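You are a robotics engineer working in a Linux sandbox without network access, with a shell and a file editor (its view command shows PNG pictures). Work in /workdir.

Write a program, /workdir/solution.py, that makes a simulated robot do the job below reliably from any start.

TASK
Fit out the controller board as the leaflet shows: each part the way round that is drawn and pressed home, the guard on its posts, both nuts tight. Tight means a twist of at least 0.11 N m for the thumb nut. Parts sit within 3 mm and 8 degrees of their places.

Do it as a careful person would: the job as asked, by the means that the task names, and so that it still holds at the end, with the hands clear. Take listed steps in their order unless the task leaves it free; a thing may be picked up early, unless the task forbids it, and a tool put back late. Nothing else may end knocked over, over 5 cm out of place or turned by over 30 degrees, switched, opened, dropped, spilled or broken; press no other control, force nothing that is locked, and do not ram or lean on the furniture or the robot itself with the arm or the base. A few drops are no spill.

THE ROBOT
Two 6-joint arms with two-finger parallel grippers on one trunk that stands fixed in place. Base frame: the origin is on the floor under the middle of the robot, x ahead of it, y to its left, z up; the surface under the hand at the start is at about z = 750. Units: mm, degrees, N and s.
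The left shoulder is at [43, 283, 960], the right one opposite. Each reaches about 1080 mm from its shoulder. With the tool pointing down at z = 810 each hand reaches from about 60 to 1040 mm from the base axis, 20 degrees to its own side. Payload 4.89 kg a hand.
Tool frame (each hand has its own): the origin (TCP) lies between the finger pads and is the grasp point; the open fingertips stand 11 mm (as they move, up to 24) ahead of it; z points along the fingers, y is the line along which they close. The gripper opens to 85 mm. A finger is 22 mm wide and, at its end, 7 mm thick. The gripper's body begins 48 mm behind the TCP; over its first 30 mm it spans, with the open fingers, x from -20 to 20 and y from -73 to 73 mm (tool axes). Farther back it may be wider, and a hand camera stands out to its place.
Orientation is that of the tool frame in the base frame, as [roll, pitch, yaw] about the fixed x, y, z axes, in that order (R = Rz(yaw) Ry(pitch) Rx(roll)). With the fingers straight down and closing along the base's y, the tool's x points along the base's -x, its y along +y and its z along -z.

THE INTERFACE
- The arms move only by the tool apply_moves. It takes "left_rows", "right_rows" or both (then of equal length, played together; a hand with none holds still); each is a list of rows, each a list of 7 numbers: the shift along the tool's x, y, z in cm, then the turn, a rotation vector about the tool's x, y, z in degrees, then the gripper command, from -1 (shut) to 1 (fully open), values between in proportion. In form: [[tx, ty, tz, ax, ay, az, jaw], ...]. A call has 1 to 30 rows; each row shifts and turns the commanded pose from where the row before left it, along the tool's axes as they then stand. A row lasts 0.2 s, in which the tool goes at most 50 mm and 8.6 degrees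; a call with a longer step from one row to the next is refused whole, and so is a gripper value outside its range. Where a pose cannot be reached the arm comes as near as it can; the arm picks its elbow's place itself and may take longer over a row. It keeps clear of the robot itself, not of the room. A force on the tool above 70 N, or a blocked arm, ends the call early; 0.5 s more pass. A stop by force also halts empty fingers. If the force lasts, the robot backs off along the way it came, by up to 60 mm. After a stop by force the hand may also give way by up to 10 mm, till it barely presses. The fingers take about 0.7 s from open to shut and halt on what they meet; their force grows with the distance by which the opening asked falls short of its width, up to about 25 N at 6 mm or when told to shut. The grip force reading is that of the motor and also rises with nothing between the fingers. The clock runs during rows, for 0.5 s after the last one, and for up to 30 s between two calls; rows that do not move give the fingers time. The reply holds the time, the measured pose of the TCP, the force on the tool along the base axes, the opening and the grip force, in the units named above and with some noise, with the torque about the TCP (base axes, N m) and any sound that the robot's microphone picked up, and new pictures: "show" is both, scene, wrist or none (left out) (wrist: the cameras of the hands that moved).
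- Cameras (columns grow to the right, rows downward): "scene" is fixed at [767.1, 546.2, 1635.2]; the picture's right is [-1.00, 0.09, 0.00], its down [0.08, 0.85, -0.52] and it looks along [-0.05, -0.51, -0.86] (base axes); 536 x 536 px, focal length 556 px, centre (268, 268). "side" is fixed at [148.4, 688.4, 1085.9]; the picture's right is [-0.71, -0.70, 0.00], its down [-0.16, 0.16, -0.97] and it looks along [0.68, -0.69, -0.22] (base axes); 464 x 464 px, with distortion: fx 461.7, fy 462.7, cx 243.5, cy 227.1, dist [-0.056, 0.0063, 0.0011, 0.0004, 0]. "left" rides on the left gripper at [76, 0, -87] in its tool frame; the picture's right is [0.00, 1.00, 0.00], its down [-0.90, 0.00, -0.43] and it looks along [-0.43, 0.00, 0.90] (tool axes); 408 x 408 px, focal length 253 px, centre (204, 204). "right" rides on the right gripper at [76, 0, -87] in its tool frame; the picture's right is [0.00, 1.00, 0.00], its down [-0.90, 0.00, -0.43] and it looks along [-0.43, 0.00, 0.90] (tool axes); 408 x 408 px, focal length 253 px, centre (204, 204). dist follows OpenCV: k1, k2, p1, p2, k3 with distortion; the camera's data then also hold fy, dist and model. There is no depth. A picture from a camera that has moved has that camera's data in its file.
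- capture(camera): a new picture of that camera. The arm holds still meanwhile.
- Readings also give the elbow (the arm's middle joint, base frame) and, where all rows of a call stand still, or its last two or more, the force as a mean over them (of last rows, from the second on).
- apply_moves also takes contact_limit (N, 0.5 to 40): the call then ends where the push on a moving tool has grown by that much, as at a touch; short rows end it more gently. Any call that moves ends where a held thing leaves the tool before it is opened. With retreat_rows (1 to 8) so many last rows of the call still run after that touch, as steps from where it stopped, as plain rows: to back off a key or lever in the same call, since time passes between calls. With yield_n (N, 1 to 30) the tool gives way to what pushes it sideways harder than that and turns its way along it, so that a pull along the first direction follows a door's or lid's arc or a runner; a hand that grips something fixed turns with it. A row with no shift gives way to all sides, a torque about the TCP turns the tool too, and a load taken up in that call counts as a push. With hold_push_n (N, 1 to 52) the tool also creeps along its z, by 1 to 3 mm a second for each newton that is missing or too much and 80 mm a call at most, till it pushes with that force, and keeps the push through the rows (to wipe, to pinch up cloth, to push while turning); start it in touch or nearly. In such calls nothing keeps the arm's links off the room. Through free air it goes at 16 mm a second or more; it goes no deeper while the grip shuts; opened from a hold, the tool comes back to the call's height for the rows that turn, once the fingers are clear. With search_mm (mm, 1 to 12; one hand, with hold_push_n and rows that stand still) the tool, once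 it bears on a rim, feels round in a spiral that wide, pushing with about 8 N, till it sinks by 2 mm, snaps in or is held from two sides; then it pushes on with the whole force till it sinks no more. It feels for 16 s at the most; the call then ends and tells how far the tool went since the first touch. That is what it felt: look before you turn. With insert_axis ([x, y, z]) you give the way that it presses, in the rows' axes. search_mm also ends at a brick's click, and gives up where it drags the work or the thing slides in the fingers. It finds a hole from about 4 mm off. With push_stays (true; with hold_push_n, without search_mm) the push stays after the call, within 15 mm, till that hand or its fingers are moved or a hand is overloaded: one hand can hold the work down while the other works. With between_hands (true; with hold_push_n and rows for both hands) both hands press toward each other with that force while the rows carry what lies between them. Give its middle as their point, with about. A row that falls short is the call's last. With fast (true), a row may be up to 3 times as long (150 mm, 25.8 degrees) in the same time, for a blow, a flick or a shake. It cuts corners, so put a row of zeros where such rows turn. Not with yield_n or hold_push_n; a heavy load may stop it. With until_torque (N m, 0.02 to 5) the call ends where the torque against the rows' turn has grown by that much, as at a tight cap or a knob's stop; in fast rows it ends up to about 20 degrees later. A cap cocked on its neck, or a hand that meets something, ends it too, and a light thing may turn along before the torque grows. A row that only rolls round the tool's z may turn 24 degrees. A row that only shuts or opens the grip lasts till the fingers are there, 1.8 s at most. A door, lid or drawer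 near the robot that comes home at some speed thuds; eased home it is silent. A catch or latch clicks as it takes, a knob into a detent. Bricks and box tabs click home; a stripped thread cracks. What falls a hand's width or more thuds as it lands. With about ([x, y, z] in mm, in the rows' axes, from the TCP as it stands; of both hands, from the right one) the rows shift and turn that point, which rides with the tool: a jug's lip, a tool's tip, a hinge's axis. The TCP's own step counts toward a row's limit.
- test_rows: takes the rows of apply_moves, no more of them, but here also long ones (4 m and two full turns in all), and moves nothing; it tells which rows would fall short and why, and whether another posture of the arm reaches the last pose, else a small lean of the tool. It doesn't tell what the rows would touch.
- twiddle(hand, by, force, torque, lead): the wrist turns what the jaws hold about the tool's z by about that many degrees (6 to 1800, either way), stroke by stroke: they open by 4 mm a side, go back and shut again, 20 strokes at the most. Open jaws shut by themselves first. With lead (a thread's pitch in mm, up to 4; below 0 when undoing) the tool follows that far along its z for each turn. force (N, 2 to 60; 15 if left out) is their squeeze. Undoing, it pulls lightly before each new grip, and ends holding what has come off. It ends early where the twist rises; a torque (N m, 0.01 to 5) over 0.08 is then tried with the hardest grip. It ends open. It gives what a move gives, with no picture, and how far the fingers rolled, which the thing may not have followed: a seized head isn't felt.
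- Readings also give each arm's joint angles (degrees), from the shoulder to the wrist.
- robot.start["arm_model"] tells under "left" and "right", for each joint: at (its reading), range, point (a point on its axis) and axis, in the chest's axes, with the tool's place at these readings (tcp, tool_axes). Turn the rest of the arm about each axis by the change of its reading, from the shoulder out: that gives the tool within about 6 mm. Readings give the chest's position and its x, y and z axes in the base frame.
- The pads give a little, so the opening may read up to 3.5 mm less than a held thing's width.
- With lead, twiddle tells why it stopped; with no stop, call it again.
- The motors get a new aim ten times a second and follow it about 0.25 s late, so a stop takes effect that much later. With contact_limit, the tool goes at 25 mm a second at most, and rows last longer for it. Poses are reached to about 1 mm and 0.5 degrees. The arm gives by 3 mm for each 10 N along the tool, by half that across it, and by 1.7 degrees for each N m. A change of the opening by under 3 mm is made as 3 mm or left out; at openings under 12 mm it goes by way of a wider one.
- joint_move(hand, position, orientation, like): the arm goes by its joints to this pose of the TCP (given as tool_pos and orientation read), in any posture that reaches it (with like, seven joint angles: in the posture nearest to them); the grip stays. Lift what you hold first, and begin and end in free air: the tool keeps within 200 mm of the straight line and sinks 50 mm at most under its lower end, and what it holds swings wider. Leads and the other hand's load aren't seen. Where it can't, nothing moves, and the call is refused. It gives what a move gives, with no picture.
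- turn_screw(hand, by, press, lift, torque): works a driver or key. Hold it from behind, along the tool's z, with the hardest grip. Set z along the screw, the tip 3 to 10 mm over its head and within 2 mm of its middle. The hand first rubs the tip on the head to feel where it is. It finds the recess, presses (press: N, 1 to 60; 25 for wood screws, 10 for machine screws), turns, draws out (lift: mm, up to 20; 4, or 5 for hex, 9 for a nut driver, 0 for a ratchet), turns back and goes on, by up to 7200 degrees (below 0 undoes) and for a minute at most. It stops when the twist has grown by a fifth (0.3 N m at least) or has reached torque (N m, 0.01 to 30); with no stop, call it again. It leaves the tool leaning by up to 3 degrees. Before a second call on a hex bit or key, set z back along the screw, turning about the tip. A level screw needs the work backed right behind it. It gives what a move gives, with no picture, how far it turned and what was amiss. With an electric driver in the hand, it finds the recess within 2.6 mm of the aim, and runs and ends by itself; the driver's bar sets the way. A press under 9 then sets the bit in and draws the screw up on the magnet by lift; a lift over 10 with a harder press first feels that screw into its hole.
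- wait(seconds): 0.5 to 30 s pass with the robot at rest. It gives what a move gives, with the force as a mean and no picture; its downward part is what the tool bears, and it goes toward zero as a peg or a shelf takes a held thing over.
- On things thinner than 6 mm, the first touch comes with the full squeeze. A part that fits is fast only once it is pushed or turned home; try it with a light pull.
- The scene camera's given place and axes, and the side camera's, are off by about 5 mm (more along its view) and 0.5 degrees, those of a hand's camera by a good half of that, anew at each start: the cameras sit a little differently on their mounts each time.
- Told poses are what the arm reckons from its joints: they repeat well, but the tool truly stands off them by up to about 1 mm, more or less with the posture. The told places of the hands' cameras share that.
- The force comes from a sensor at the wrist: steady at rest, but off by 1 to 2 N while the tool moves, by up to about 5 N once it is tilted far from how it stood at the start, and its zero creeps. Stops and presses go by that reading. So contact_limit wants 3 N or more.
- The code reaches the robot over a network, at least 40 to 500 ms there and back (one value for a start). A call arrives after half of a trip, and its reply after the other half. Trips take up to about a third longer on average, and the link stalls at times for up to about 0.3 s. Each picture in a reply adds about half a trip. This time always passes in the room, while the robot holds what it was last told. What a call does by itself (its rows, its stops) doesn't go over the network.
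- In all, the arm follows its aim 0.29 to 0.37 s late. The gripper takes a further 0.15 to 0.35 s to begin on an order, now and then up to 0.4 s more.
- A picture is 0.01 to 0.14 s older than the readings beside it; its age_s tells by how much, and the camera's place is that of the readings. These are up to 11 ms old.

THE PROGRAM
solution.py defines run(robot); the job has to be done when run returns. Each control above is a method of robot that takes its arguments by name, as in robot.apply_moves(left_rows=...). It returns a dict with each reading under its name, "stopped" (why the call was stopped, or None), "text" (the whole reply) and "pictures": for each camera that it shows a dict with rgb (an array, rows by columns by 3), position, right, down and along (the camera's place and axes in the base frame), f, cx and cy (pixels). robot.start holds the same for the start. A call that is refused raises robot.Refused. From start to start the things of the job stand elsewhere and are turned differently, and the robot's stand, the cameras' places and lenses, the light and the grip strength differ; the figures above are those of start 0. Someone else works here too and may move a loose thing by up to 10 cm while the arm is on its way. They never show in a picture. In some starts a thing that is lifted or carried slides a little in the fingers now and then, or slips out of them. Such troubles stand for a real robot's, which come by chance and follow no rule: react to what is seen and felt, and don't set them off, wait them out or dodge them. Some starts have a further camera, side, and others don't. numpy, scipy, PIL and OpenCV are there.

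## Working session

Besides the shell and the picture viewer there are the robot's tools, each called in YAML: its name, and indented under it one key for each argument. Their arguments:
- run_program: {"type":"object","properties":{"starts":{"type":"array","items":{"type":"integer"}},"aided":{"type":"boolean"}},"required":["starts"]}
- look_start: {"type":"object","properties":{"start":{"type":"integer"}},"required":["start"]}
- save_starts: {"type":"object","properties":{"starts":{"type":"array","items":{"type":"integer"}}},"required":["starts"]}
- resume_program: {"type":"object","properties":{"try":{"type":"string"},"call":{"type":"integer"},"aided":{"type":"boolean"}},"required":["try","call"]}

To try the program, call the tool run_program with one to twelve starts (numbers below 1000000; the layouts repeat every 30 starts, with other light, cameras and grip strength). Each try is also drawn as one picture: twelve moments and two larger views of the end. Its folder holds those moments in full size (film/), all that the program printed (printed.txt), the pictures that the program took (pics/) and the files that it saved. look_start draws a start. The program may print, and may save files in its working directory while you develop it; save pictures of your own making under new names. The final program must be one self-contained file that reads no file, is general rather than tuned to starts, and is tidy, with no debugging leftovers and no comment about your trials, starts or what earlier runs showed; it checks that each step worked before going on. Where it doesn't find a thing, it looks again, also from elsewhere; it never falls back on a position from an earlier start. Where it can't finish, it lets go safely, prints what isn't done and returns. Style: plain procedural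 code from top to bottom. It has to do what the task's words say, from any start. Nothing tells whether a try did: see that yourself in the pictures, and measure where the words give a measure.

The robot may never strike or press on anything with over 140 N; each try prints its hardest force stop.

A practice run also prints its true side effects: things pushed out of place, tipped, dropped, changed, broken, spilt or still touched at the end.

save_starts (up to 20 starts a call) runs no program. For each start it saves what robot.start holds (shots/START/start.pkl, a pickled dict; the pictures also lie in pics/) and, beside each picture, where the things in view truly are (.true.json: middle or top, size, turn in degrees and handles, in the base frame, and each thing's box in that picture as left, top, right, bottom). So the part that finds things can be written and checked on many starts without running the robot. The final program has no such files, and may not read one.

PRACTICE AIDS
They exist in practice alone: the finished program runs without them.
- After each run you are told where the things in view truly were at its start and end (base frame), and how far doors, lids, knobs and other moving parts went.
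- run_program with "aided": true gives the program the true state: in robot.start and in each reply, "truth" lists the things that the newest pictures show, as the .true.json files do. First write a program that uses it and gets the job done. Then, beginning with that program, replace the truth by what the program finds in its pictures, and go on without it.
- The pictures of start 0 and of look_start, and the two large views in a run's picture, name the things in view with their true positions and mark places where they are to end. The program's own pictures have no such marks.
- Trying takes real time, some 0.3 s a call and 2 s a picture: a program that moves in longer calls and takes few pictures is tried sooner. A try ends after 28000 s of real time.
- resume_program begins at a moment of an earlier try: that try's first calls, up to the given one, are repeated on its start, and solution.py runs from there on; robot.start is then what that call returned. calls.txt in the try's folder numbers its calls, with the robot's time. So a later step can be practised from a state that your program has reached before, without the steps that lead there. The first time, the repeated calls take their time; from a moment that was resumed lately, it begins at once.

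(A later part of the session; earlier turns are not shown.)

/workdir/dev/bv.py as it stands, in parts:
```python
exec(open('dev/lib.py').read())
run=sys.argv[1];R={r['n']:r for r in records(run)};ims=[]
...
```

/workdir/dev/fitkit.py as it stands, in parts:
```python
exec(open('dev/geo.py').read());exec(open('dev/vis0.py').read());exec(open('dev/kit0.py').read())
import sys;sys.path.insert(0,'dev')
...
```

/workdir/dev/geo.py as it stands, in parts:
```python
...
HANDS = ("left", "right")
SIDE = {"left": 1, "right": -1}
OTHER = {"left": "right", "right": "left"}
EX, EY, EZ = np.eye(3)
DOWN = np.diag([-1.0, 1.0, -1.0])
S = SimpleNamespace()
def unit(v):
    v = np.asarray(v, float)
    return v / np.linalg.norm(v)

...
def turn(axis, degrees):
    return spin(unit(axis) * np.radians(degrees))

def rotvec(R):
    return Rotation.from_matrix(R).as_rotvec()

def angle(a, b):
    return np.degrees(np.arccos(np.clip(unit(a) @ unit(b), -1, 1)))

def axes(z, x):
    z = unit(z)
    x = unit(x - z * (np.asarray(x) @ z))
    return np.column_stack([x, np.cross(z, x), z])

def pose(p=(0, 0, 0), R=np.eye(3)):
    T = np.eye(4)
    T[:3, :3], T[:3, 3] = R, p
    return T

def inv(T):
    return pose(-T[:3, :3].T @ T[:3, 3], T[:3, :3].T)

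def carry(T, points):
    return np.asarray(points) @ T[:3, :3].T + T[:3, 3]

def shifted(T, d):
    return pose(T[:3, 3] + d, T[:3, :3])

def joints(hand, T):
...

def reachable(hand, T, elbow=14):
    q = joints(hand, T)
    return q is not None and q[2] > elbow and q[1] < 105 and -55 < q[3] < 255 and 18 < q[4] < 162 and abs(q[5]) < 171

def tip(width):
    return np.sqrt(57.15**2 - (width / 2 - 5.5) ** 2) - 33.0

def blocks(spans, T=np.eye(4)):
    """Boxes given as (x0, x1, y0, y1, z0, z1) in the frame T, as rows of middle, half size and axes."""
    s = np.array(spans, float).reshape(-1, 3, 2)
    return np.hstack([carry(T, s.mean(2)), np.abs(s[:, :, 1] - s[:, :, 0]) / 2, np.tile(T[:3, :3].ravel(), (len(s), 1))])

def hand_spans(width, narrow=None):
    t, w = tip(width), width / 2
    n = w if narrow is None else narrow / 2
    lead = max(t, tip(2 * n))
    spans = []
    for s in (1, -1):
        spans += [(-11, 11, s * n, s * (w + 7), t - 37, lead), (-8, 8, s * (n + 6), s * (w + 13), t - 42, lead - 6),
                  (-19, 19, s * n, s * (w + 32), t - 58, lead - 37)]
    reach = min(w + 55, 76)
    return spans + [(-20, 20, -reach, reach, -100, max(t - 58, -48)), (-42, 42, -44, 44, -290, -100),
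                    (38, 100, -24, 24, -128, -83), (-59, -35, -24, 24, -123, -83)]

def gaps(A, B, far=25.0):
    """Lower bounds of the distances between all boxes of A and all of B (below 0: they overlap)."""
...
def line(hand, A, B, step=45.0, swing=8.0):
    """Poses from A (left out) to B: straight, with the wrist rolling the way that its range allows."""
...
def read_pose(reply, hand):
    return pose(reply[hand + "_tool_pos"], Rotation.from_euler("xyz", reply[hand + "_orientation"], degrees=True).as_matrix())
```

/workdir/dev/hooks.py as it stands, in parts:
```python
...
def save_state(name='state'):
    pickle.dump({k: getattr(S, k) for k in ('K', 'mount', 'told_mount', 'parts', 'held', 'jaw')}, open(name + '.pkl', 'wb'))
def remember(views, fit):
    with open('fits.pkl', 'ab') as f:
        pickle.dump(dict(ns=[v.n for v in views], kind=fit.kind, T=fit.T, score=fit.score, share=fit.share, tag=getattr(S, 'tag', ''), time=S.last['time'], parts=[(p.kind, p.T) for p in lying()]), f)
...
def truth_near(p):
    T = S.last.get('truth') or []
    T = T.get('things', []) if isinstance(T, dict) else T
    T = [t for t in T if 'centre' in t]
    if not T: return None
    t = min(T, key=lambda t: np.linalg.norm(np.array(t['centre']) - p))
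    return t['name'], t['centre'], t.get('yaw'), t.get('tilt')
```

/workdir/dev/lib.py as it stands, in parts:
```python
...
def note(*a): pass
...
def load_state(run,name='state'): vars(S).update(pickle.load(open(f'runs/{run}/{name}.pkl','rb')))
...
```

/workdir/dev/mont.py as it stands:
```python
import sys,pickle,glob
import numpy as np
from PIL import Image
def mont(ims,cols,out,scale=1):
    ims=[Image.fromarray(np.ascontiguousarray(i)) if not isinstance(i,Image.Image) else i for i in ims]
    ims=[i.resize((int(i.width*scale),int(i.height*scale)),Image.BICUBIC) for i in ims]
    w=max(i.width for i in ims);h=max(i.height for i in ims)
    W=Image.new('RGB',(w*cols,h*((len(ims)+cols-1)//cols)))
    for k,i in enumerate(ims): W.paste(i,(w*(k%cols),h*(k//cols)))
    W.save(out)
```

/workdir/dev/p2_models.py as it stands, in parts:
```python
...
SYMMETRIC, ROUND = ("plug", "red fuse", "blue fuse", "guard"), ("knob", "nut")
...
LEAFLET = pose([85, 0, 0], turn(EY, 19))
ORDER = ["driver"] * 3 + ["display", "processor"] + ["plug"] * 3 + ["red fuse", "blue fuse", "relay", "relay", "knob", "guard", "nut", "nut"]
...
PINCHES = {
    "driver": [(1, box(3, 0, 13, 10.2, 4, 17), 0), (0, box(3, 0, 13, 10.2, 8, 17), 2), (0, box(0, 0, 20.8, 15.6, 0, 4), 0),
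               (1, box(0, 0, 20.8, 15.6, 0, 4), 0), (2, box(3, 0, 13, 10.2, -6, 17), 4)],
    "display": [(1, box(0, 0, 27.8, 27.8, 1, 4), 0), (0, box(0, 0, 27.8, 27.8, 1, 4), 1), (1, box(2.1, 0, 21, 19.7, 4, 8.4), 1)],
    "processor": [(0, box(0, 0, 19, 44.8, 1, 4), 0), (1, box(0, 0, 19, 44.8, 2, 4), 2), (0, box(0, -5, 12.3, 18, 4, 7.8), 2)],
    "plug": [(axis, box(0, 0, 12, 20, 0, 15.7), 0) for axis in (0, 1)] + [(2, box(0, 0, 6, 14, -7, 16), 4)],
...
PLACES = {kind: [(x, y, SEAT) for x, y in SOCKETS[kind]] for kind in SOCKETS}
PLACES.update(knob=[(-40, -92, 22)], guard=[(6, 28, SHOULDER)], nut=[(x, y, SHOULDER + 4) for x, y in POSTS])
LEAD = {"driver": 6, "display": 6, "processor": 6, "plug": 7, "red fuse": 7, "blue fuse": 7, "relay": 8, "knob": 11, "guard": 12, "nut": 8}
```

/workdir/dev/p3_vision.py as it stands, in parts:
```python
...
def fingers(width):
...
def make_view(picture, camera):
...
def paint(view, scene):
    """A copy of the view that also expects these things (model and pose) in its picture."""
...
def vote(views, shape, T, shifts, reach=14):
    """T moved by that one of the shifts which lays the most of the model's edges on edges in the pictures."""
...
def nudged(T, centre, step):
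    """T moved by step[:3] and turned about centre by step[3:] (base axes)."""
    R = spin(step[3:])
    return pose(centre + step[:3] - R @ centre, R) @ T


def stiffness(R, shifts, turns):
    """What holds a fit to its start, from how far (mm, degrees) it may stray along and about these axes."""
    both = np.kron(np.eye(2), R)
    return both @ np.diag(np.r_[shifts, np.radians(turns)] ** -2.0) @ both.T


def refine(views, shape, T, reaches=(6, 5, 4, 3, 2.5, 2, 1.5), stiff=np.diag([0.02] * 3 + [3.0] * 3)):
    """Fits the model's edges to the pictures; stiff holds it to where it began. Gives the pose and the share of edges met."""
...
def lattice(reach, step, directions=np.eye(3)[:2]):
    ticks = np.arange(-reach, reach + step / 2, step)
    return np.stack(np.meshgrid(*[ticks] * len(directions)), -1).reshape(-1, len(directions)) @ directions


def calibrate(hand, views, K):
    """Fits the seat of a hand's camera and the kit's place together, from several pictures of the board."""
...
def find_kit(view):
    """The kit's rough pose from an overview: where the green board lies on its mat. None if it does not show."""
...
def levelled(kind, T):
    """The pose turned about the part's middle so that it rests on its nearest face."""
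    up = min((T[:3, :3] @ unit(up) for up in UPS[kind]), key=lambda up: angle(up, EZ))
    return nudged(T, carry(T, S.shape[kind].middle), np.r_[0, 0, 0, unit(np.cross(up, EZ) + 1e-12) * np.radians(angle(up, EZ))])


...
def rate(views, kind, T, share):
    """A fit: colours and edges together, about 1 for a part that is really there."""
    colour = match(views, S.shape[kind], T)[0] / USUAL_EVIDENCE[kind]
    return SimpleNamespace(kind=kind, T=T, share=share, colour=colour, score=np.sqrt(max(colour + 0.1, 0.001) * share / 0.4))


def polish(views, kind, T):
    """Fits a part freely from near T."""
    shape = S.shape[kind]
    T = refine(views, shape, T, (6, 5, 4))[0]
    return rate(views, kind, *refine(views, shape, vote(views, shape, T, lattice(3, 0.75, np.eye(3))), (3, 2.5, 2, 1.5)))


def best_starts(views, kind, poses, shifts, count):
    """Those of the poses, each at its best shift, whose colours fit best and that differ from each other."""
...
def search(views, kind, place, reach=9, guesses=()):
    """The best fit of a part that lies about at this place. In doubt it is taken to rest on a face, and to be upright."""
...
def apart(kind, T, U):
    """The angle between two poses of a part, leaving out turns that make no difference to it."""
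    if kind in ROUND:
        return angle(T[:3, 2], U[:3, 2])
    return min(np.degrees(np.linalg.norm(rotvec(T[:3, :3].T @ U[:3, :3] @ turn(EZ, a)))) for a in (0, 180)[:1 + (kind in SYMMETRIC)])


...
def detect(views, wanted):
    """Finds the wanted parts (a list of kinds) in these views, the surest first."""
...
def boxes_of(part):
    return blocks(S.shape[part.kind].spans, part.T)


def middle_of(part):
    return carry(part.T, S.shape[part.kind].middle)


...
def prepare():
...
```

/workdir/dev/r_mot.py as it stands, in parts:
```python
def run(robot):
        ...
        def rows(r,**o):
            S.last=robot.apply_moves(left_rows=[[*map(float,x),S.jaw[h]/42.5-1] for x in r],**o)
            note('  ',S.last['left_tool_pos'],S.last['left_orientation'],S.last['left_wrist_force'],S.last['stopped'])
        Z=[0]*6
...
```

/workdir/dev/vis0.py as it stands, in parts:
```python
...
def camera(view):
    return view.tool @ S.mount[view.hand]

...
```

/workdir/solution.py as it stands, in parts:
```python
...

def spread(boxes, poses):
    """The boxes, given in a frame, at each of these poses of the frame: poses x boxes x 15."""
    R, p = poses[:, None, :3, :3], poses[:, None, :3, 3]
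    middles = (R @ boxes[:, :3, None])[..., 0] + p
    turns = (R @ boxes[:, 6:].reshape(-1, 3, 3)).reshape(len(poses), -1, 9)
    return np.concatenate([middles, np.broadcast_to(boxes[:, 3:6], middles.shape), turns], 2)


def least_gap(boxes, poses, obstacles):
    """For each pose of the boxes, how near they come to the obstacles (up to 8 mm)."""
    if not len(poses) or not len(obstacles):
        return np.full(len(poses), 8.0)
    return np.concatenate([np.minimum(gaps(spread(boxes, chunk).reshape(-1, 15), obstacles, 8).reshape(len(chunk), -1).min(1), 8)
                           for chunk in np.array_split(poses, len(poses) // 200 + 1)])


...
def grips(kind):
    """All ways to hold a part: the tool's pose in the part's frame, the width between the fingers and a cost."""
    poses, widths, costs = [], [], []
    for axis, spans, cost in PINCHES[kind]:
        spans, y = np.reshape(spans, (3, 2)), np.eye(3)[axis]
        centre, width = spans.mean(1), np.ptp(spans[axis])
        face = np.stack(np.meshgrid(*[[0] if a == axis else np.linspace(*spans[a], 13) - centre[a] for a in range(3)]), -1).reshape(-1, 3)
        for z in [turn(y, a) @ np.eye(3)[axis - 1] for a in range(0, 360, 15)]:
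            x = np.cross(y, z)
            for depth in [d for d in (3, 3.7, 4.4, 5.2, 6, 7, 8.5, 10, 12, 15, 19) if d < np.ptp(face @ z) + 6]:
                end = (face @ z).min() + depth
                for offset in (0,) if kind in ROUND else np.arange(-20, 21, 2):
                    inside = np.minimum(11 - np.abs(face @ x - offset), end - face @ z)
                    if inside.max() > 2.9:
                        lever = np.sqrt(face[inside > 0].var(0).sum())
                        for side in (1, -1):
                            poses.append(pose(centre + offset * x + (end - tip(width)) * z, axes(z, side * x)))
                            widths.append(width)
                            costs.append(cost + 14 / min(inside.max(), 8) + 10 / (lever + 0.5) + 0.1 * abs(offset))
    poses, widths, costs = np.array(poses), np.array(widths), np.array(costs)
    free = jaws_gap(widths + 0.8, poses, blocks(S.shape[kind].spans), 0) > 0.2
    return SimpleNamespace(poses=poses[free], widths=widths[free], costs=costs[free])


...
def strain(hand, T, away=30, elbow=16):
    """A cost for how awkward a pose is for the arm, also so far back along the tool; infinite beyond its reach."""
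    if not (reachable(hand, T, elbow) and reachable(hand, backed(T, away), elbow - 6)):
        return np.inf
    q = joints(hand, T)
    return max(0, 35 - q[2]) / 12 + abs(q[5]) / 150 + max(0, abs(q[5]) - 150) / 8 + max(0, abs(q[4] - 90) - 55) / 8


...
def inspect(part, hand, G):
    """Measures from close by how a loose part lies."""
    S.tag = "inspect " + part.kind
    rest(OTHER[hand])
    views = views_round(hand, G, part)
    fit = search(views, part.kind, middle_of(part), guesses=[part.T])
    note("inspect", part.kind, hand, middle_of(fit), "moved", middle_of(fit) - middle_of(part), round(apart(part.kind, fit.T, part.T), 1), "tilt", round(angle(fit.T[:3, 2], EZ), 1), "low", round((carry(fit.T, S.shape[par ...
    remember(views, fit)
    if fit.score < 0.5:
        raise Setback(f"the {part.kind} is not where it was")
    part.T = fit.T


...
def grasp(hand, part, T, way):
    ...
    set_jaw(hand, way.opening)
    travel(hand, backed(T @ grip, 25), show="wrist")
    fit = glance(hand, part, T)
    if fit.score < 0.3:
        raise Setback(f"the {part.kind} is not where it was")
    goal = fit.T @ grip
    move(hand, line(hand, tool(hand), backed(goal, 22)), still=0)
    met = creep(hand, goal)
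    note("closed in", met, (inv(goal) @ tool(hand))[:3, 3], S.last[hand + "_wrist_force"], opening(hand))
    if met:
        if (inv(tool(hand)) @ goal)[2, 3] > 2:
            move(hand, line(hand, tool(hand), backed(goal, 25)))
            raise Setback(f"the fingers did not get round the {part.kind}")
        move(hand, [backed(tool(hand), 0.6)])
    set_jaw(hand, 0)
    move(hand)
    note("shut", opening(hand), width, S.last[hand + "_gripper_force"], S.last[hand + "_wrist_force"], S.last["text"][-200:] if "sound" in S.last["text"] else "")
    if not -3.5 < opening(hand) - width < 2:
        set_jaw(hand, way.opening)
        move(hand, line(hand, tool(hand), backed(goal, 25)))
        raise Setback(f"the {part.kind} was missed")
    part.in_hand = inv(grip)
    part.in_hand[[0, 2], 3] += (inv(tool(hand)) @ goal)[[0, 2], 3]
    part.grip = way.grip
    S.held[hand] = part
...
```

```bash
cd /workdir; cat > dev/p4_motion.py <<'E'
class Setback(Exception):
    """A step did not work out."""


def tool(hand):
    return read_pose(S.last, hand)


def opening(hand):
    return S.last[hand + "_width"]


def move(hand, path=(), jaw=None, still=1, show=None, **options):
    """Takes a hand through these poses and lets it settle. Gives the reason of a stop, if there was one."""
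    if jaw is not None:
        S.jaw[hand] = float(np.clip(jaw, 0, 85))
    T, rows = tool(hand), []
    for U in path:
        step, T = inv(T) @ U, U
        rows.append([*step[:3, 3] / 10, *np.degrees(rotvec(step[:3, :3]))])
    rows = [[*map(float, row), S.jaw[hand] / 42.5 - 1] for row in rows + [[0] * 6] * still]
    for i in range(0, len(rows), 30):
        if show and i + 30 >= len(rows):
            options["show"] = show
        S.last = S.robot.apply_moves(**{hand + "_rows": rows[i:i + 30]}, **options)
        heard(hand)
        if S.last["stopped"]:
            break
    return S.last["stopped"]


def slide(hand, goal, step=10, **options):
    return move(hand, line(hand, tool(hand), goal, step, 6), **options)


def creep(hand, goal, limit):
    """Goes straight to the goal by ever shorter steps. Says whether it met that much force on the way."""
    start, left = tool(hand), [0.0]
    distance = np.linalg.norm(goal[:3, 3] - start[:3, 3])
    while left[-1] < distance:
        left.append(left[-1] + np.clip(left[-1] / 6, 1.1, 4))
    path = [shifted(goal, (start - goal)[:3, 3] * rest / left[-1]) for rest in left[-2::-1]]
    return bool(move(hand, path, contact_limit=limit))


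def home_in(hand, goal, point):
    """Meets a near pose closely, as judged at this point of the tool. The arm ignores tiny steps, so each try comes from further up."""
    for _ in range(3):
        above = shifted(goal, 2.5 * EZ)
        move(hand, line(hand, tool(hand), above, 5, 3) + [above, goal])
        if np.linalg.norm((carry(tool(hand), point) - carry(goal, point))[:2]) < 0.4:
            return


def backed(T, distance):
    return shifted(T, -distance * T[:3, 2])


def lying(leave_out=None):
    return [part for part in S.parts if not any(part is other for other in (leave_out, *S.held.values()))]


def hand_boxes(hand, T):
    """The hand at T with what it holds, as boxes."""
    own = blocks(hand_spans(max(opening(hand), S.jaw[hand]), min(opening(hand), 85 if S.held[hand] else S.jaw[hand])), T)
    part = S.held[hand]
    return own if part is None else np.vstack([own, blocks(S.shape[part.kind].spans, T @ part.in_hand)])


def room(leave_out=None):
    """All that stands on the table, as boxes: the kit, the leaflet, the things behind it and the parts."""
    boxes = [blocks(S.kit.spans, S.K), blocks(S.leaflet.spans, S.K @ LEAFLET), blocks([(125, 400, -700, 700, -4, 60)], S.K)]
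    return np.vstack(boxes + [boxes_of(part) for part in lying(leave_out)])


def around(hand):
    """All that this hand has to keep clear of."""
    return np.vstack([room(), hand_boxes(OTHER[hand], tool(OTHER[hand]))])


def clearance(hand, path, obstacles):
    """How near the hand comes to the obstacles along these poses (below 0 also where the arm cannot reach)."""
    if not all(reachable(hand, T, 6, 176) for T in path):
        return -99
    return gaps(spread(hand_boxes(hand, np.eye(4)), np.array(path)).reshape(-1, 15), obstacles, 13).min()


def route(hand, A, B, obstacles):
    """A free way from A to B: straight if it can be, else up, across and down. None if there is none."""
    tight = [min(6, clearance(hand, [T], obstacles) - 1) for T in (A, B)]
    for height in (None, 70, 100, 140, 190):
        for lean in (0, 1, 2)[:1 if height is None else 3]:
            rises = [0 if height is None else max(0, S.K[2, 3] + height - T[2, 3]) for T in (A, B)]
            a, b = [shifted(T, rise * (EZ, EZ - 0.6 * EX, -T[:3, 2])[lean]) for T, rise in zip((A, B), rises)]
            legs = [(A, a, tight[0]), (a, b, min(tight) if height is None else 12), (b, B, tight[1])]
            legs = [leg for leg in legs if not np.allclose(leg[0], leg[1])]
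            if all(clearance(hand, line(hand, T, U, 10, 5), obstacles) > margin > -3 for T, U, margin in legs):
                return [V for T, U, margin in legs for V in line(hand, T, U, 45 if margin > 5 else 20) + [U]][:-1]
    return None


def travel(hand, goal, jaw=None, show=None):
    """Brings a hand to the goal through free air."""
    if jaw is not None:
        S.jaw[hand] = float(jaw)
    obstacles = around(hand)
    path = route(hand, tool(hand), goal, obstacles)
    for via in (backed(goal, 60), backed(tool(hand), 60), pose([S.K[0, 3] - 150, S.K[1, 3] + SIDE[hand] * 150, 930], DOWN), rest_pose(hand)):
        if path is None:
            legs = route(hand, tool(hand), via, obstacles), route(hand, via, goal, obstacles)
            path = None if None in legs else legs[0] + [via] + legs[1]
    if path is None:
        raise Setback(f"the {hand} hand finds no free way")
    stop = move(hand, path, show=show)
    if stop:
        raise Setback(f"the {hand} hand was stopped: {stop}")
    if np.linalg.norm(tool(hand)[:3, 3] - goal[:3, 3]) > 6:
        raise Setback(f"the {hand} hand fell short")


def rest_pose(hand):
    return pose([S.K[0, 3] - 190, SIDE[hand] * 400 + S.K[1, 3] / 2, 950], DOWN)


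def rest(hand):
    if np.linalg.norm(tool(hand)[:3, 3] - rest_pose(hand)[:3, 3]) > 10:
        travel(hand, rest_pose(hand))


def snap(hand):
    """The hand camera's present view, with the fingers and the other hand masked."""
    if hand not in S.last["pictures"]:
        S.last = {**S.last, **S.robot.capture(camera=hand)}
    view = make_view(S.last["pictures"][hand], tool(hand) @ S.mount[hand])
    view.tool = tool(hand)
    return paint(view, [(fingers(opening(h)), tool(h)) for h in HANDS])


def viewpoint(hand, goal, pivot):
    """The goal pose, leaned back about the pivot and raised as far as reach and room demand, with a cost for that."""
    obstacles = around(hand)
    across = np.cross(pivot - (60, SIDE[hand] * 420, 0), EZ)
    for rise, lean in sorted(((r, a) for r in range(0, 61, 12) for a in range(0, 41, 5)), key=sum):
        T = shifted(nudged(goal, pivot, np.r_[0, 0, 0, unit(across) * np.radians(lean)]), rise * EZ)
        if reachable(hand, T, 22) and clearance(hand, [T], obstacles) > 10:
            return rise + lean, T
    return 150, None


def look(hand, poses):
    """Views from these poses, as far as the hand gets there."""
    views = []
    for T in poses:
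        if T is not None:
            travel(hand, T, show="wrist")
            views.append(snap(hand))
    return views


def camera_over(hand, place, yaw, offset):
    """The upright tool pose, turned by yaw on the kit, that puts the camera at this offset from a place."""
    R = S.K[:3, :3] @ turn(EZ, yaw)
    return pose(place + R @ offset - R @ DOWN @ S.mount[hand][:3, 3], R @ DOWN)


def with_kit(view, parts=()):
    return paint(view, [(S.kit, S.K), (S.leaflet, S.K @ LEAFLET)] + [(S.shape[part.kind], part.T) for part in parts])
E
cat > dev/p5_find.py <<'E'
def camera_pose(picture):
    return pose(picture["position"], np.column_stack([picture[name] for name in ("right", "down", "along")]))


def start(robot):
    S.robot, S.last, S.parts, S.K = robot, robot.start, [], None
    S.jaw, S.held = dict.fromkeys(HANDS, 85.0), dict.fromkeys(HANDS)
    S.told_mount = inv(tool("left")) @ camera_pose(S.last["pictures"]["left"])
    S.mount = dict.fromkeys(HANDS, S.told_mount)
    prepare()


def locate_kit():
    """Finds the kit in the overview, or from above with a hand's camera."""
    picture = S.last["pictures"]["scene"]
    S.K = find_kit(paint(make_view(picture, camera_pose(picture)), []))
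    for hand in HANDS:
        if S.K is None:
            slide(hand, pose([680, SIDE[hand] * 120, 1100], DOWN), 45, show="wrist")
            S.K = find_kit(snap(hand))
            slide(hand, pose([550, SIDE[hand] * 400, 1050], DOWN), 45)
    if S.K is None:
        raise Setback("the board was not found")


def calibrate_hand(hand):
    """Looks at the board from all round, to learn how this hand's camera sits and just where the kit is."""
    rest(OTHER[hand])
    for height in (95, 120, 145):
        poses = []
        for yaw, x, y, tilt in ((140, 0, 40, 0), (75, 0, 20, 0), (20, 0, 0, 25), (0, -30, 0, 0), (-75, 0, -20, 0), (-140, 0, -40, 0)):
            place = carry(S.K, [x, y, 0])
            poses.append(viewpoint(hand, pose(place + height * EZ, S.K[:3, :3] @ turn(EZ, yaw) @ turn(EY, -tilt) @ DOWN), place)[1])
        S.K, shares = calibrate(hand, look(hand, poses), S.K)
        note("calibrated", hand, S.K[:3, 3], (inv(S.told_mount) @ S.mount[hand])[:3, 3], shares)
        if np.median(shares) > 0.2:
            return
        S.mount[hand] = S.told_mount
    raise Setback(f"the {hand} camera does not make out the board")


def follow_kit(views, place, shape):
    """Brings the pose of the kit, and of all that lies on it, into line with what these views show round a place."""
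    held = [(S.shape[part.kind], tool(hand) @ part.in_hand) for hand, part in S.held.items() if part]
    views = [paint(with_kit(view, lying()), held) for view in views]
    for reach in (4, 12):
        K = vote(views, shape, S.K, lattice(reach, 0.8), 3 * reach + 2)
        K, share = refine(views, shape, K, (3, 2.5, 2, 1.5), stiffness(np.eye(3), (3, 3, 0.5), (0.02, 0.02, 0.1)))
        if share > 0.24:
            break
    local, level = carry(inv(S.K), place), turn(EZ, np.degrees(rotvec(K[:3, :3])[2]))
    note("kit", carry(K, local) - place, np.degrees(rotvec(K[:3, :3] @ S.K[:3, :3].T)), round(share, 2))
    if share > 0.24:
        K = pose(carry(K, local) - level @ local, level)
        for part in lying():
            part.T = K @ inv(S.K) @ part.T
        S.K = K
    return share > 0.24


def survey(thorough):
    """Flies over the kit and finds all parts that are not yet fitted. A thorough survey goes further out, and lower."""
    S.tag = "survey"
    views = []
    for hand in HANDS:
        rest(OTHER[hand])
        move(hand, jaw=85)
        rows = range(-440, 481, 57) if thorough else range(-340, 381, 80)
        places = [carry(S.K, [(-90, 30)[i % 2] if thorough else -35, y, 0]) for i, y in enumerate(rows)]
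        places = [place for place in places if (place[1] > 20) == (hand == "left")][::SIDE[hand]]
        offset = [-30, 0, 165 if thorough else 200]
        views += look(hand, [viewpoint(hand, camera_over(hand, place, -90 * SIDE[hand], offset), place)[1] for place in places])
    S.parts = [part for part in S.parts if part.fitted]
    follow_kit(sorted(views, key=lambda view: np.linalg.norm((view.camera - S.K)[:3, 3]))[:3], S.K[:3, 3], S.kit)
    wanted = list(ORDER)
    for part in S.parts:
        wanted.remove(part.kind)
    for part in detect([with_kit(view, S.parts) for view in views], wanted):
        part.fitted, part.tries = False, 0
        S.parts.append(part)
    note("surveyed", [(part.kind, middle_of(part).round().tolist(), round(float(part.score), 2)) for part in S.parts if not part.fitted])
    save_state("state" if len(wanted) == len(ORDER) else "later")


def inspect(part):
    """Measures from close by how a loose part lies, and its neighbours with it."""
    S.tag = "inspect " + part.kind
    place, options = middle_of(part), []
    hand = "left" if place[1] > 20 else "right"
    rest(OTHER[hand])
    S.jaw[hand] = 85
    for yaw, cost in ((-90 * SIDE[hand], 0), (0, 5), (90 * SIDE[hand], 10), (150, 15), (-150, 15)):
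        if not options or min(option[0] for option in options) > cost + 15:
            spots = [viewpoint(hand, camera_over(hand, place, yaw, offset), place) for offset in ((-10, 50, 122), (-10, -50, 122), (-85, 0, 122))]
            options.append((cost + sum(spot[0] for spot in spots), [spot[1] for spot in spots]))
    views = look(hand, min(options, key=lambda option: option[0])[1])
    if len(views) < 2:
        raise Setback(f"the {part.kind} cannot be seen from close by")
    follow_kit(views, place, S.kit)
    for other in lying(part):
        if not other.fitted and np.linalg.norm(middle_of(other) - place) < 60 + S.shape[other.kind].radius:
            fit = polish([with_kit(view, lying(other)) for view in views], other.kind, other.T)
            if fit.score > 0.55:
                other.T = fit.T
    views = [with_kit(view, lying(part)) for view in views]
    fit = search(views, part.kind, middle_of(part), guesses=[part.T])
    note("inspect", part.kind, hand, middle_of(fit), "moved", middle_of(fit) - middle_of(part), round(apart(part.kind, fit.T, part.T), 1), "tilt", round(angle(fit.T[:3, 2], EZ), 1), "score", round(fit.score, 2), round(fit.share, 2), truth_near(middle_of(fit)))
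    remember(views, fit)
    if fit.score < 0.45:
        forget(part)
        raise Setback(f"the {part.kind} is not where it was")
    part.T = fit.T


def forget(part):
    S.parts = [other for other in S.parts if other is not part]


def glance(view, part, T, shifts, give):
    """The part's fit in one view, near T: across the line of sight it is free, along it and in its turns it gives but little."""
    shape = S.shape[part.kind]
    sight = axes(carry(T, shape.middle) - view.camera[:3, 3], view.tool[:3, 1])
    view = with_kit(view, lying(part))
    U = vote([view], shape, T, shifts @ sight.T)
    fit = rate([view], part.kind, *refine([view], shape, U, (3, 2.5, 2, 1.5), stiffness(sight, (2, 2, 0.1), (give, 0.2, 0.2))))
    fit.off = np.linalg.norm(middle_of(fit) - carry(T, shape.middle))
    note("glance", part.kind, (middle_of(fit) - carry(T, shape.middle)) @ view.tool[:3, :3], round(apart(part.kind, fit.T, T), 1), "score", round(fit.score, 2), round(fit.share, 2))
    remember([view], fit)
    return fit
E
python - <<'E'
p='dev/geo.py'; s=open(p).read()
s=s.replace("def reachable(hand, T, elbow=14):","def reachable(hand, T, elbow=14, roll=169):").replace("abs(q[5]) < 171","abs(q[5]) < roll")
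s=s.replace('''def hand_spans(''','''def spread(boxes, poses):
    """The boxes, given in a frame, at each of these poses of the frame: poses x boxes x 15."""
    R, p = poses[:, None, :3, :3], poses[:, None, :3, 3]
    middles = (R @ boxes[:, :3, None])[..., 0] + p
    turns = (R @ boxes[:, 6:].reshape(-1, 3, 3)).reshape(len(poses), -1, 9)
    return np.concatenate([middles, np.broadcast_to(boxes[:, 3:6], middles.shape), turns], 2)


def hand_spans(''')
open(p,'w').write(s)
E
cat > dev/p6_plan.py <<'E'
def least_gap(boxes, poses, obstacles):
    """For each pose of the boxes, how near they come to the obstacles (up to 8 mm)."""
    if not len(poses) or not len(obstacles):
        return np.full(len(poses), 8.0)
    return np.concatenate([np.minimum(gaps(spread(boxes, chunk).reshape(-1, 15), obstacles, 8).reshape(len(chunk), -1).min(1), 8)
                           for chunk in np.array_split(poses, len(poses) // 200 + 1)])


def jaws_gap(ways, frame, obstacles, extra):
    """The same for the hand at each of these grips on a part, with its fingers anywhere between shut on it and so much wider."""
    out, widths = np.zeros(len(ways)), np.array([way.width for way in ways])
    for width in np.unique(widths):
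        poses = frame @ np.array([way.grip for way in ways if way.width == width])
        out[widths == width] = least_gap(blocks(hand_spans(width + extra, width)), poses, obstacles)
    return out


def changed(way, **changes):
    return SimpleNamespace(**{**vars(way), **changes})


@functools.cache
def grips(kind):
    """All ways to hold a part: the tool's pose in the part's frame, the width between the fingers and a cost."""
    ways = []
    for axis, spans, cost in PINCHES[kind]:
        spans, y = np.reshape(spans, (3, 2)), np.eye(3)[axis]
        centre, width = spans.mean(1), np.ptp(spans[axis])
        face = np.stack(np.meshgrid(*[[0] if a == axis else np.linspace(*spans[a], 13) - centre[a] for a in range(3)]), -1).reshape(-1, 3)
        for z in [turn(y, a) @ np.eye(3)[axis - 1] for a in range(0, 360, 15)]:
            x = np.cross(y, z)
            for depth in [d for d in (3.5, 4, 4.5, 5.2, 6, 7, 8.5, 10, 12, 15, 19) if d < np.ptp(face @ z) + 6]:
                end = (face @ z).min() + depth
                for offset in (0,) if kind in ROUND else np.arange(-20, 21, 2):
                    side, ahead = 11 - np.abs(face @ x - offset), end - face @ z
                    inside = np.minimum(np.minimum(side, ahead), 0.7 * (side + ahead - 3))
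                    if inside.max() > 3.4:
                        lever = np.sqrt(face[inside > 0].var(0).sum())
                        total = cost + 20 / (min(inside.max(), 8) - 1) + 10 / (lever + 0.5) + 0.1 * abs(offset)
                        ways += [SimpleNamespace(grip=pose(centre + offset * x + (end - tip(width)) * z, axes(z, s * x)), width=width, cost=total)
                                 for s in (1, -1)]
    free = jaws_gap([changed(way, width=way.width + 0.8) for way in ways], np.eye(4), blocks(S.shape[kind].spans), 0) > 0.2
    return [way for way, ok in zip(ways, free) if ok]


def cheapest(ways, count=None):
    return sorted([way for way in ways if way.cost < np.inf], key=lambda way: way.cost)[:count]


def slant(T):
    """How far a tool leans from pointing straight down."""
    return np.degrees(np.arccos(np.clip(-T[2, 2], -1, 1)))


def nearby(boxes, place, radius=150):
    return boxes[gaps(blocks([np.repeat(place, 2) + [-1, 1] * 3]), boxes, 0)[0] < radius]


def strain(hand, T, away=30, elbow=16):
    """A cost for how awkward a pose is for the arm, also so far back along the tool; infinite beyond its reach."""
    if not (reachable(hand, T, elbow) and reachable(hand, backed(T, away), elbow - 4)):
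        return np.inf
    q = joints(hand, T)
    return max(0, 35 - q[2]) / 12 + abs(q[5]) / 150 + max(0, abs(q[5]) - 150) / 8 + max(0, abs(q[4] - 90) - 55) / 8


def picks(part, gap):
    """Ways to take a part from where it lies with so much room round the fingers, the best first."""
    out, obstacles = [], nearby(room(part), middle_of(part))
    for spun in range(0, 180, 15) if part.kind in ROUND else (0,):
        spun = pose(R=turn(EZ, spun))
        T = part.T @ spun
        ways = [way for way in grips(part.kind) if slant(T @ way.grip) < 50]
        for extra, cost in ((10, 0), (6.5, 1), (3.5, 3)):
            left = jaws_gap(ways, T, obstacles, extra)
            out += [changed(way, spun=spun, extra=extra, cost=way.cost + cost + slant(T @ way.grip) / 20 + 1.5 / (free - gap + 0.8))
                    for way, free in zip(ways, left) if free > gap]
            ways = [way for way, free in zip(ways, left) if free <= gap]
    return cheapest(changed(way, hand=hand, cost=way.cost + strain(hand, part.T @ way.spun @ way.grip))
                    for way in cheapest(out, 900) for hand in HANDS)


def next_place(kind):
    return PLACES[kind][sum(part.fitted and part.kind == kind for part in S.parts)]


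def seats(kind, ways, spare=0):
    """Those of the grips with which a hand can set a part into its next place, each with the part's pose on the kit."""
    place, out = next_place(kind), []
    obstacles = nearby(room(), carry(S.K, place))
    ways = [changed(way, aside=np.linalg.norm(carry(way.grip, 20 * EZ)[:2])) for way in ways
            if slant(way.grip) < (1 if kind == "nut" else 31) + 3 * spare]
    ways = [way for way in ways if way.aside < 13 + spare]
    for spun in range(0, 360, 30) if kind in ROUND else (0, 180) if kind in SYMMETRIC else (0,):
        local = pose(place, turn(EZ, spun))
        T = S.K @ local
        full, part_way = [jaws_gap(ways, shifted(T, rise * EZ), obstacles, 8) > 0.9 - 0.3 * spare for rise in (0, 1.5 + spare / 2)]
        out += [changed(way, hand=hand, local=local, cost=way.cost + 3 * (not whole) + slant(way.grip) / 5 + way.aside / 2.5
                        + strain(hand, T @ way.grip, 15, (10 if kind == "nut" else 18) - spare))
                for way, whole, ok in zip(ways, full, part_way) if ok for hand in HANDS]
    return cheapest(out)


def meeting(kind, giver, A, B, width):
    """The part's pose for both hands to be at it (at A and B in its frame), low over the kit and at ease. None if there is none."""
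    across, down = A[:3, 2] - B[:3, 2], A[:3, 2] + B[:3, 2]
    opposed = np.linalg.norm(down) < 0.9
    frame = axes(across, down if np.linalg.norm(down) > 0.1 else A[:3, 0])
    boxes = np.vstack([blocks(hand_spans(width + 12, width), A), blocks(hand_spans(85, 5), B), blocks(hand_spans(85, 5), backed(B, 30))])
    tries = [(abs(yaw) / 40 + abs(roll) / (90 if opposed else 20) + height / 25 + abs(S.K[1, 3] + y) / 200, yaw, roll, height, y)
             for yaw in range(-60, 61, 15) for roll in (range(-180, 180, 30) if opposed else (0, -20, 20))
             for height in (55, 80, 120) for y in (-160, 160)]
    best, obstacles = (np.inf, None), room()
    for cost, yaw, roll, height, y in sorted(tries):
        if cost < best[0]:
            R = turn(EZ, yaw) @ turn(EY, roll) @ axes(-SIDE[giver] * EY, -EZ) @ frame.T
            T = pose(carry(S.K, [-35, y, height]) - R @ S.shape[kind].middle, R)
            cost += 2 * strain(giver, T @ A, 45, 25) + 2 * strain(OTHER[giver], T @ B, 45, 25)
            if cost < best[0] and least_gap(boxes, T[None], obstacles)[0] > 7.9:
                best = cost, T
    return best[1]


def takeover(kind, gives, takes, gap):
    """The best pair of a grip to give and one of the other hand to take the part with. None if no two have room beside each other."""
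    pairs = []
    for hand in HANDS:
        own = [give for give in gives if give.hand == hand][:500]
        distinct = {take.grip.tobytes(): take for take in takes[::-1] if take.hand != hand}
        for take in cheapest(distinct.values(), 120 if len(own) > 1 else None):
            wide = [give for give in own if give.grip[:3, 2] @ take.grip[:3, 2] < 0.4]
            left = jaws_gap(wide, np.eye(4), blocks(hand_spans(take.width + 9, take.width), take.grip), 8)
            pairs += cheapest([SimpleNamespace(give=give, take=take, cost=give.cost + take.cost + 3 / free)
                               for give, free in zip(wide, left) if free > gap], 3)
    return next((pair for pair in cheapest(pairs, 14) if meeting(kind, pair.give.hand, pair.give.grip, pair.take.grip, pair.give.width) is not None), None)


def whole_way(kind, ways):
    """The best of these picks from which the part gets into its place: with one hand, or with a change of hands. None if there is none."""
    landing = seats(kind, grips(kind))
    costs = {(way.hand, way.grip.tobytes()): way.cost for way in landing[::-1]}
    direct = cheapest([changed(way, cost=way.cost + costs.get((way.hand, way.grip.tobytes()), np.inf)) for way in ways], 1)
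    if direct:
        return direct[0]
    pair = takeover(kind, ways, landing, 1.2)
    return pair and pair.give


def free_spots(part):
    """Places on the mat with room round them that both hands reach well, the best first."""
    spots = carry(S.K, np.mgrid[-100:41:10, -300:301:10, 8:9].reshape(3, -1).T)
    obstacles = room(part)
    obstacles = obstacles[obstacles[:, 2] + np.abs(obstacles[:, 12:] * obstacles[:, 3:6]).sum(1) > S.K[2, 3] + 1]
    posts = spread(blocks([(-0.1, 0.1, -0.1, 0.1, -6, 30)]), np.array([pose(spot) for spot in spots]))[:, 0]
    free = np.minimum(gaps(posts, obstacles, 50).min(1) - S.shape[part.kind].radius, 22)
    order = np.argsort(np.abs(spots[:, 1]) / 40 + spots[:, 0] / 30 - free)
    return [spots[i] for i in order if free[i] > 0]
E
cat > dev/p7_job.py <<'E'
def grasp(hand, part, T, way, extra):
    """From a little way behind: closes in on the part at T and shuts the fingers on it."""
    goal = T @ way.grip
    slide(hand, backed(goal, 22), 5)
    met = creep(hand, goal, 5)
    short = (inv(tool(hand)) @ goal)[2, 3]
    if not met and short > 0.55:
        met = creep(hand, backed(tool(hand), -short - 0.2), 5)
    note("closed in", met, round(short, 2), (inv(goal) @ tool(hand))[:3, 3], opening(hand))
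    if short < 2:
        move(hand, jaw=way.width - 1, still=2)
        move(hand, jaw=0, still=2)
        note("shut", opening(hand), way.width, S.last[hand + "_gripper_force"], S.last[hand + "_wrist_force"])
    if short >= 2 or not -2.5 < opening(hand) - way.width < 1.8:
        move(hand, jaw=way.width + extra)
        slide(hand, backed(goal, 30))
        raise Setback(f"the fingers did not get hold of the {part.kind}")
    part.in_hand, part.width = inv(way.grip), way.width
    part.in_hand[[0, 2], 3] += (inv(tool(hand)) @ goal)[[0, 2], 3]
    S.held[hand] = part


def check_held(hand):
    part = S.held[hand]
    if not -2.5 < opening(hand) - part.width < 2.5:
        raise Setback(f"the {part.kind} has slipped")


def pick(part, way):
    """Takes a part from where it lies, after a last look at it."""
    S.tag = "pick " + part.kind
    hand = way.hand
    rest(OTHER[hand])
    travel(hand, backed(part.T @ way.spun @ way.grip, 30), jaw=way.width + way.extra, show="wrist")
    view = snap(hand)
    follow_kit([view], middle_of(part), S.kit)
    fit = glance(view, part, part.T, lattice(1.5, 0.5) @ np.eye(3), 0.2)
    if fit.score < 0.25 and fit.share < 0.15:
        raise Setback(f"the {part.kind} is not where it was")
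    grasp(hand, part, fit.T @ way.spun, way, way.extra)
    slide(hand, shifted(tool(hand), (24 + 8 * (part.kind == "guard")) * EZ), 4)
    note("lifted", S.last[hand + "_wrist_force"], opening(hand))
    check_held(hand)


def present(hand, B):
    """Holds the part out to the other hand, which looks at it from round the pose B (in the part's frame) and measures how it is held."""
    part, other = S.held[hand], OTHER[hand]
    S.tag = "present " + part.kind
    shape = S.shape[part.kind]
    T = meeting(part.kind, hand, inv(part.in_hand), B, part.width)
    if T is None:
        raise Setback(f"the hands cannot meet at the {part.kind}")
    rest(other)
    travel(hand, T @ inv(part.in_hand))
    check_held(hand)
    G, S.jaw[other], poses = tool(hand), 85, []
    obstacles = around(other)
    for x, y in ((-55, 45), (-55, -45), (10, 0)):
        tries = (T @ B @ pose([x * f, y * f, -back]) for back in range(15, 100, 12) for f in (1, 0.6))
        poses.append(next((U for U in tries if reachable(other, U) and clearance(other, [U], obstacles) > 8), None))
    views = [with_kit(view, lying()) for view in look(other, poses)]
    if len(views) < 2:
        raise Setback(f"the {part.kind} cannot be seen in the hand")
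    T = G @ part.in_hand
    fit = polish(views, part.kind, T)
    if fit.share < 0.3 or apart(part.kind, fit.T, T) > 5 or np.linalg.norm(middle_of(fit) - carry(T, shape.middle)) > 2:
        swung = [nudged(T, carry(T, shape.middle), np.r_[0, 0, 0, G[:3, 1] * np.radians(a)]) for a in range(-90, 91, 10)]
        starts = best_starts(views, part.kind, swung, lattice(12, 2, G[:3, [0, 2]].T), 3)
        fit = max([fit] + [polish(views, part.kind, U) for U in starts], key=lambda fit: fit.score)
    note("other hand sees", (middle_of(fit) - carry(T, shape.middle)) @ G[:3, :3], np.degrees(rotvec(fit.T[:3, :3] @ T[:3, :3].T)) @ G[:3, :3], "score", round(fit.score, 2), round(fit.share, 2))
    remember(views, fit)
    if fit.share < 0.1:
        raise Setback(f"the {part.kind} does not show in the hand")
    # The pads keep the part square to them: it can only have swung about their axis.
    swing = rotvec(G[:3, :3].T @ fit.T[:3, :3] @ part.in_hand[:3, :3].T)[1]
    if part.kind in ROUND:
        was, now = part.in_hand[:3, 2], fit.T[:3, 2] @ G[:3, :3]
        swing = np.arctan2(np.cross(was, now)[1], was @ now)
    middle = carry(part.in_hand, shape.middle)
    part.in_hand = nudged(part.in_hand, middle, np.r_[(carry(inv(G), middle_of(fit)) - middle) * (1, 0, 1), EY * swing])
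    return nudged(G @ part.in_hand, G[:3, :3] @ carry(part.in_hand, shape.middle) + G[:3, 3], np.r_[(carry(inv(G), middle_of(fit)) - middle)[1] * G[:3, 1], 0, 0, 0])


def present_grip(hand):
    return SimpleNamespace(grip=inv(S.held[hand].in_hand), width=S.held[hand].width, hand=hand, cost=0)


def examine(hand):
    """Has the other hand's camera measure how the part sits in this one's fingers."""
    part = S.held[hand]
    A, middle = inv(part.in_hand), S.shape[part.kind].middle
    for x in (A[:3, 1], -A[:3, 1], -A[:3, 2], A[:3, 2]):
        for z in (A[:3, 0], -A[:3, 0]):
            B = pose(middle - 45 * z, axes(z, x))
            if meeting(part.kind, hand, A, B, part.width) is not None:
                present(hand, B)
                rest(OTHER[hand])
                return
    raise Setback(f"the {part.kind} cannot be shown to the other hand")


def hand_over(giver):
    """Passes the part to the other hand, in a grip with which that can seat it."""
    part, taker = S.held[giver], OTHER[giver]
    landing, take = seats(part.kind, grips(part.kind)), None
    for _ in range(3):
        pair = takeover(part.kind, [present_grip(giver)], landing, 0.5)
        if pair is None:
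            raise Setback(f"the other hand cannot take the {part.kind}")
        if take is not None and np.linalg.norm(rotvec(take.grip[:3, :3].T @ pair.take.grip[:3, :3])) < 0.6:
            break
        take = pair.take
        T = present(giver, take.grip)
    take = pair.take
    S.tag = "take " + part.kind
    note("take", take.width, take.grip[:3, 2], carry(take.grip, 24 * EZ), round(pair.cost, 1))
    width = part.width
    travel(taker, backed(T @ take.grip, 28), jaw=take.width + 9)
    check_held(giver)
    grasp(taker, part, T, take, 9)
    S.held[giver] = None
    move(giver, jaw=width + 8)
    slide(giver, backed(tool(giver), 45), 8)
    note("given", opening(taker))
    check_held(taker)
    rest(giver)


def press_home(hand, part):
    """Presses on a part's top with the shut fingertips. Gives how far it then stands above its seat."""
    x, y, z = CROWN[part.kind]
    top, options = carry(part.T, [x, y, z]), []
    for yaw in range(0, 360, 30):
        for lean in (0, 10, 20):
            R = turn(np.cross(top - (60, SIDE[hand] * 420, 0), EZ), lean) @ turn(EZ, yaw) @ DOWN
            T = pose(top - tip(0) * R[:, 2] + 11 * abs(R[2, 0]) * EZ + 7 * abs(R[2, 1]) * EZ, R)
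            if least_gap(blocks(hand_spans(2, 0)), T[None], nearby(room(part), top))[0] > 2:
                cost = lean + strain(hand, T, 15, 10) + np.linalg.norm(rotvec(R.T @ tool(hand)[:3, :3]))
                options.append(SimpleNamespace(T=T, cost=cost))
    for option in cheapest(options, 1):
        travel(hand, shifted(option.T, (LEAD[part.kind] + 5) * EZ), jaw=0)
        creep(hand, shifted(option.T, -18 * EZ), 32)
        proud = tool(hand)[2, 3] - option.T[2, 3]
        note("pressed", round(proud, 2), S.last[hand + "_wrist_force"])
        slide(hand, shifted(tool(hand), 30 * EZ))
        return proud
    raise Setback(f"the {part.kind} cannot be pressed")


def tighten(hand, goal):
    """Runs a nut down its stud until the twist has risen."""
    for _ in range(4):
        S.last = S.robot.twiddle(hand=hand, by=1800, force=15, torque=0.16, lead=0.8)
        S.jaw[hand] = opening(hand)
        note("twiddle", S.last["stopped"], "|", S.last["text"].split("chest axes")[1][60:].replace("\n", " | "), tool(hand)[:3, 3] - goal[:3, 3], S.last[hand + "_wrist_force"], {k: v for k, v in S.last.items() if not k.startswith(("left", "right", "chest", "pict", "text", "truth"))})
        if S.last["stopped"]:
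            return


def insert(hand, goal):
    """From just above its place: lowers the held part in, feeling for the holes if it lands beside them. Says whether it is in."""
    part = S.held[hand]
    lead, height = LEAD[part.kind], lambda: tool(hand)[2, 3] - goal[2, 3]
    home_in(hand, shifted(goal, (lead + 2) * EZ), carry(part.in_hand, -lead * EZ))
    note("homed", tool(hand)[:3, 3] - goal[:3, 3], np.degrees(rotvec(tool(hand)[:3, :3] @ goal[:3, :3].T)))
    met = creep(hand, shifted(tool(hand), -(lead + 5) * EZ), 5 if part.kind == "nut" else 7)
    note("lowered", met, tool(hand)[:3, 3] - goal[:3, 3], S.last[hand + "_wrist_force"])
    if height() > lead - 1.3:
        move(hand, still=4, hold_push_n=9, search_mm=3, insert_axis=list(map(float, -tool(hand)[2, :3])))
        note("searched", tool(hand)[:3, 3] - goal[:3, 3], S.last[hand + "_wrist_force"], S.last["stopped"], S.last["text"].split("chest axes")[1][60:].replace("\n", " | "))
        ease(hand)
    if height() > lead - 1.3:
        return False
    if part.kind not in ("guard", "nut"):
        met = creep(hand, shifted(tool(hand), -(max(height(), 0) + 9) * EZ), 16)
        note("pushed", met, tool(hand)[:3, 3] - goal[:3, 3], S.last[hand + "_wrist_force"])
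    return True


def ease(hand):
    """Takes the hand's weight off what it presses on."""
    force = S.last[hand + "_wrist_force"][2]
    if force > 3:
        move(hand, [shifted(tool(hand), (force - 1.5) / 2.3 * EZ)])


def seat(hand, local, sure):
    """Sets the held part into its place on the kit. Says whether it did; if not, the part is still held."""
    part = S.held[hand]
    S.tag = "seat " + part.kind
    kind, lead = part.kind, LEAD[part.kind]
    travel(hand, shifted(S.K @ local, (lead + 7) * EZ) @ inv(part.in_hand), show="wrist")
    check_held(hand)
    view = snap(hand)
    if not follow_kit([view], carry(S.K, local[:3, 3]), S.board):
        note("BOARD UNSEEN")
    fit = glance(view, part, tool(hand) @ part.in_hand, lattice(5, 0.5, EX[None]), 0.7)
    if not sure and (fit.off > 1.1 or fit.share < 0.12):
        return False
    if fit.off < 1.5:
        part.in_hand = inv(tool(hand)) @ fit.T
    goal = S.K @ local @ inv(part.in_hand)
    S.snaps = 0
    if not insert(hand, shifted(goal, test_error(kind))):
        slide(hand, shifted(goal, (lead + 8) * EZ), 4)
        return False
    if kind == "nut":
        tighten(hand, goal)
    ease(hand)
    S.held[hand], part.T = None, S.K @ local
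    move(hand, jaw=part.width + 8)
    slide(hand, backed(tool(hand), 30), 8)
    if kind in CROWN and (not S.snaps or ALWAYS_PRESS) and press_home(hand, part) > 1.5:
        forget(part)
        raise Setback(f"the {kind} does not go home")
    move(hand, jaw=max(opening(hand), 45), show="wrist")
    fit = glance(snap(hand), part, part.T, lattice(4, 0.5), 0.5)
    note("SEATED", kind, S.snaps, truth_near(middle_of(part)), "wanted", middle_of(part))
    part.fitted = True
    return True


def put_down(hand, choice=0):
    """Lays the held part down on a free spot of the mat."""
    part = S.held[hand]
    S.tag = "put down " + part.kind
    shape, obstacles, options = S.shape[part.kind], around(hand), []
    rest_turn = levelled(part.kind, pose(R=DOWN) @ part.in_hand)[:3, :3]
    if part.kind == "guard":
        spots, yaws = [carry(S.K, [-5, -275, 14])], [90 - np.degrees(np.arctan2(rest_turn[1, 0], rest_turn[0, 0])) + a for a in (0, 180)]
    else:
        spots, yaws = free_spots(part)[:40], range(0, 360, 30)
    for rank, spot in enumerate(spots):
        for yaw in yaws:
            R = S.K[:3, :3] @ turn(EZ, yaw) @ rest_turn
            T = pose([*(spot - R @ shape.middle)[:2], S.K[2, 3] + 12 * (part.kind == "guard") - (shape.hull @ R[2]).min()], R)
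            G = T @ inv(part.in_hand)
            cost = rank / 10 + strain(hand, G) + 1.5 * abs((yaw - 120 * choice + 180) % 360 - 180) / 90
            options.append(SimpleNamespace(T=T, G=G, cost=cost))
    for option in cheapest(options):
        wide = blocks(hand_spans(opening(hand) + 8, opening(hand)), shifted(option.G, 3 * EZ))
        if gaps(wide, obstacles).min() > 1.5 and clearance(hand, [shifted(option.G, 25 * EZ)], obstacles) > 6:
            travel(hand, shifted(option.G, 25 * EZ))
            creep(hand, shifted(option.G, -3 * EZ), 4)
            note("put down", middle_of(changed(part, T=option.T)), tool(hand)[:3, 3] - option.G[:3, 3])
            S.held[hand], part.T = None, option.T
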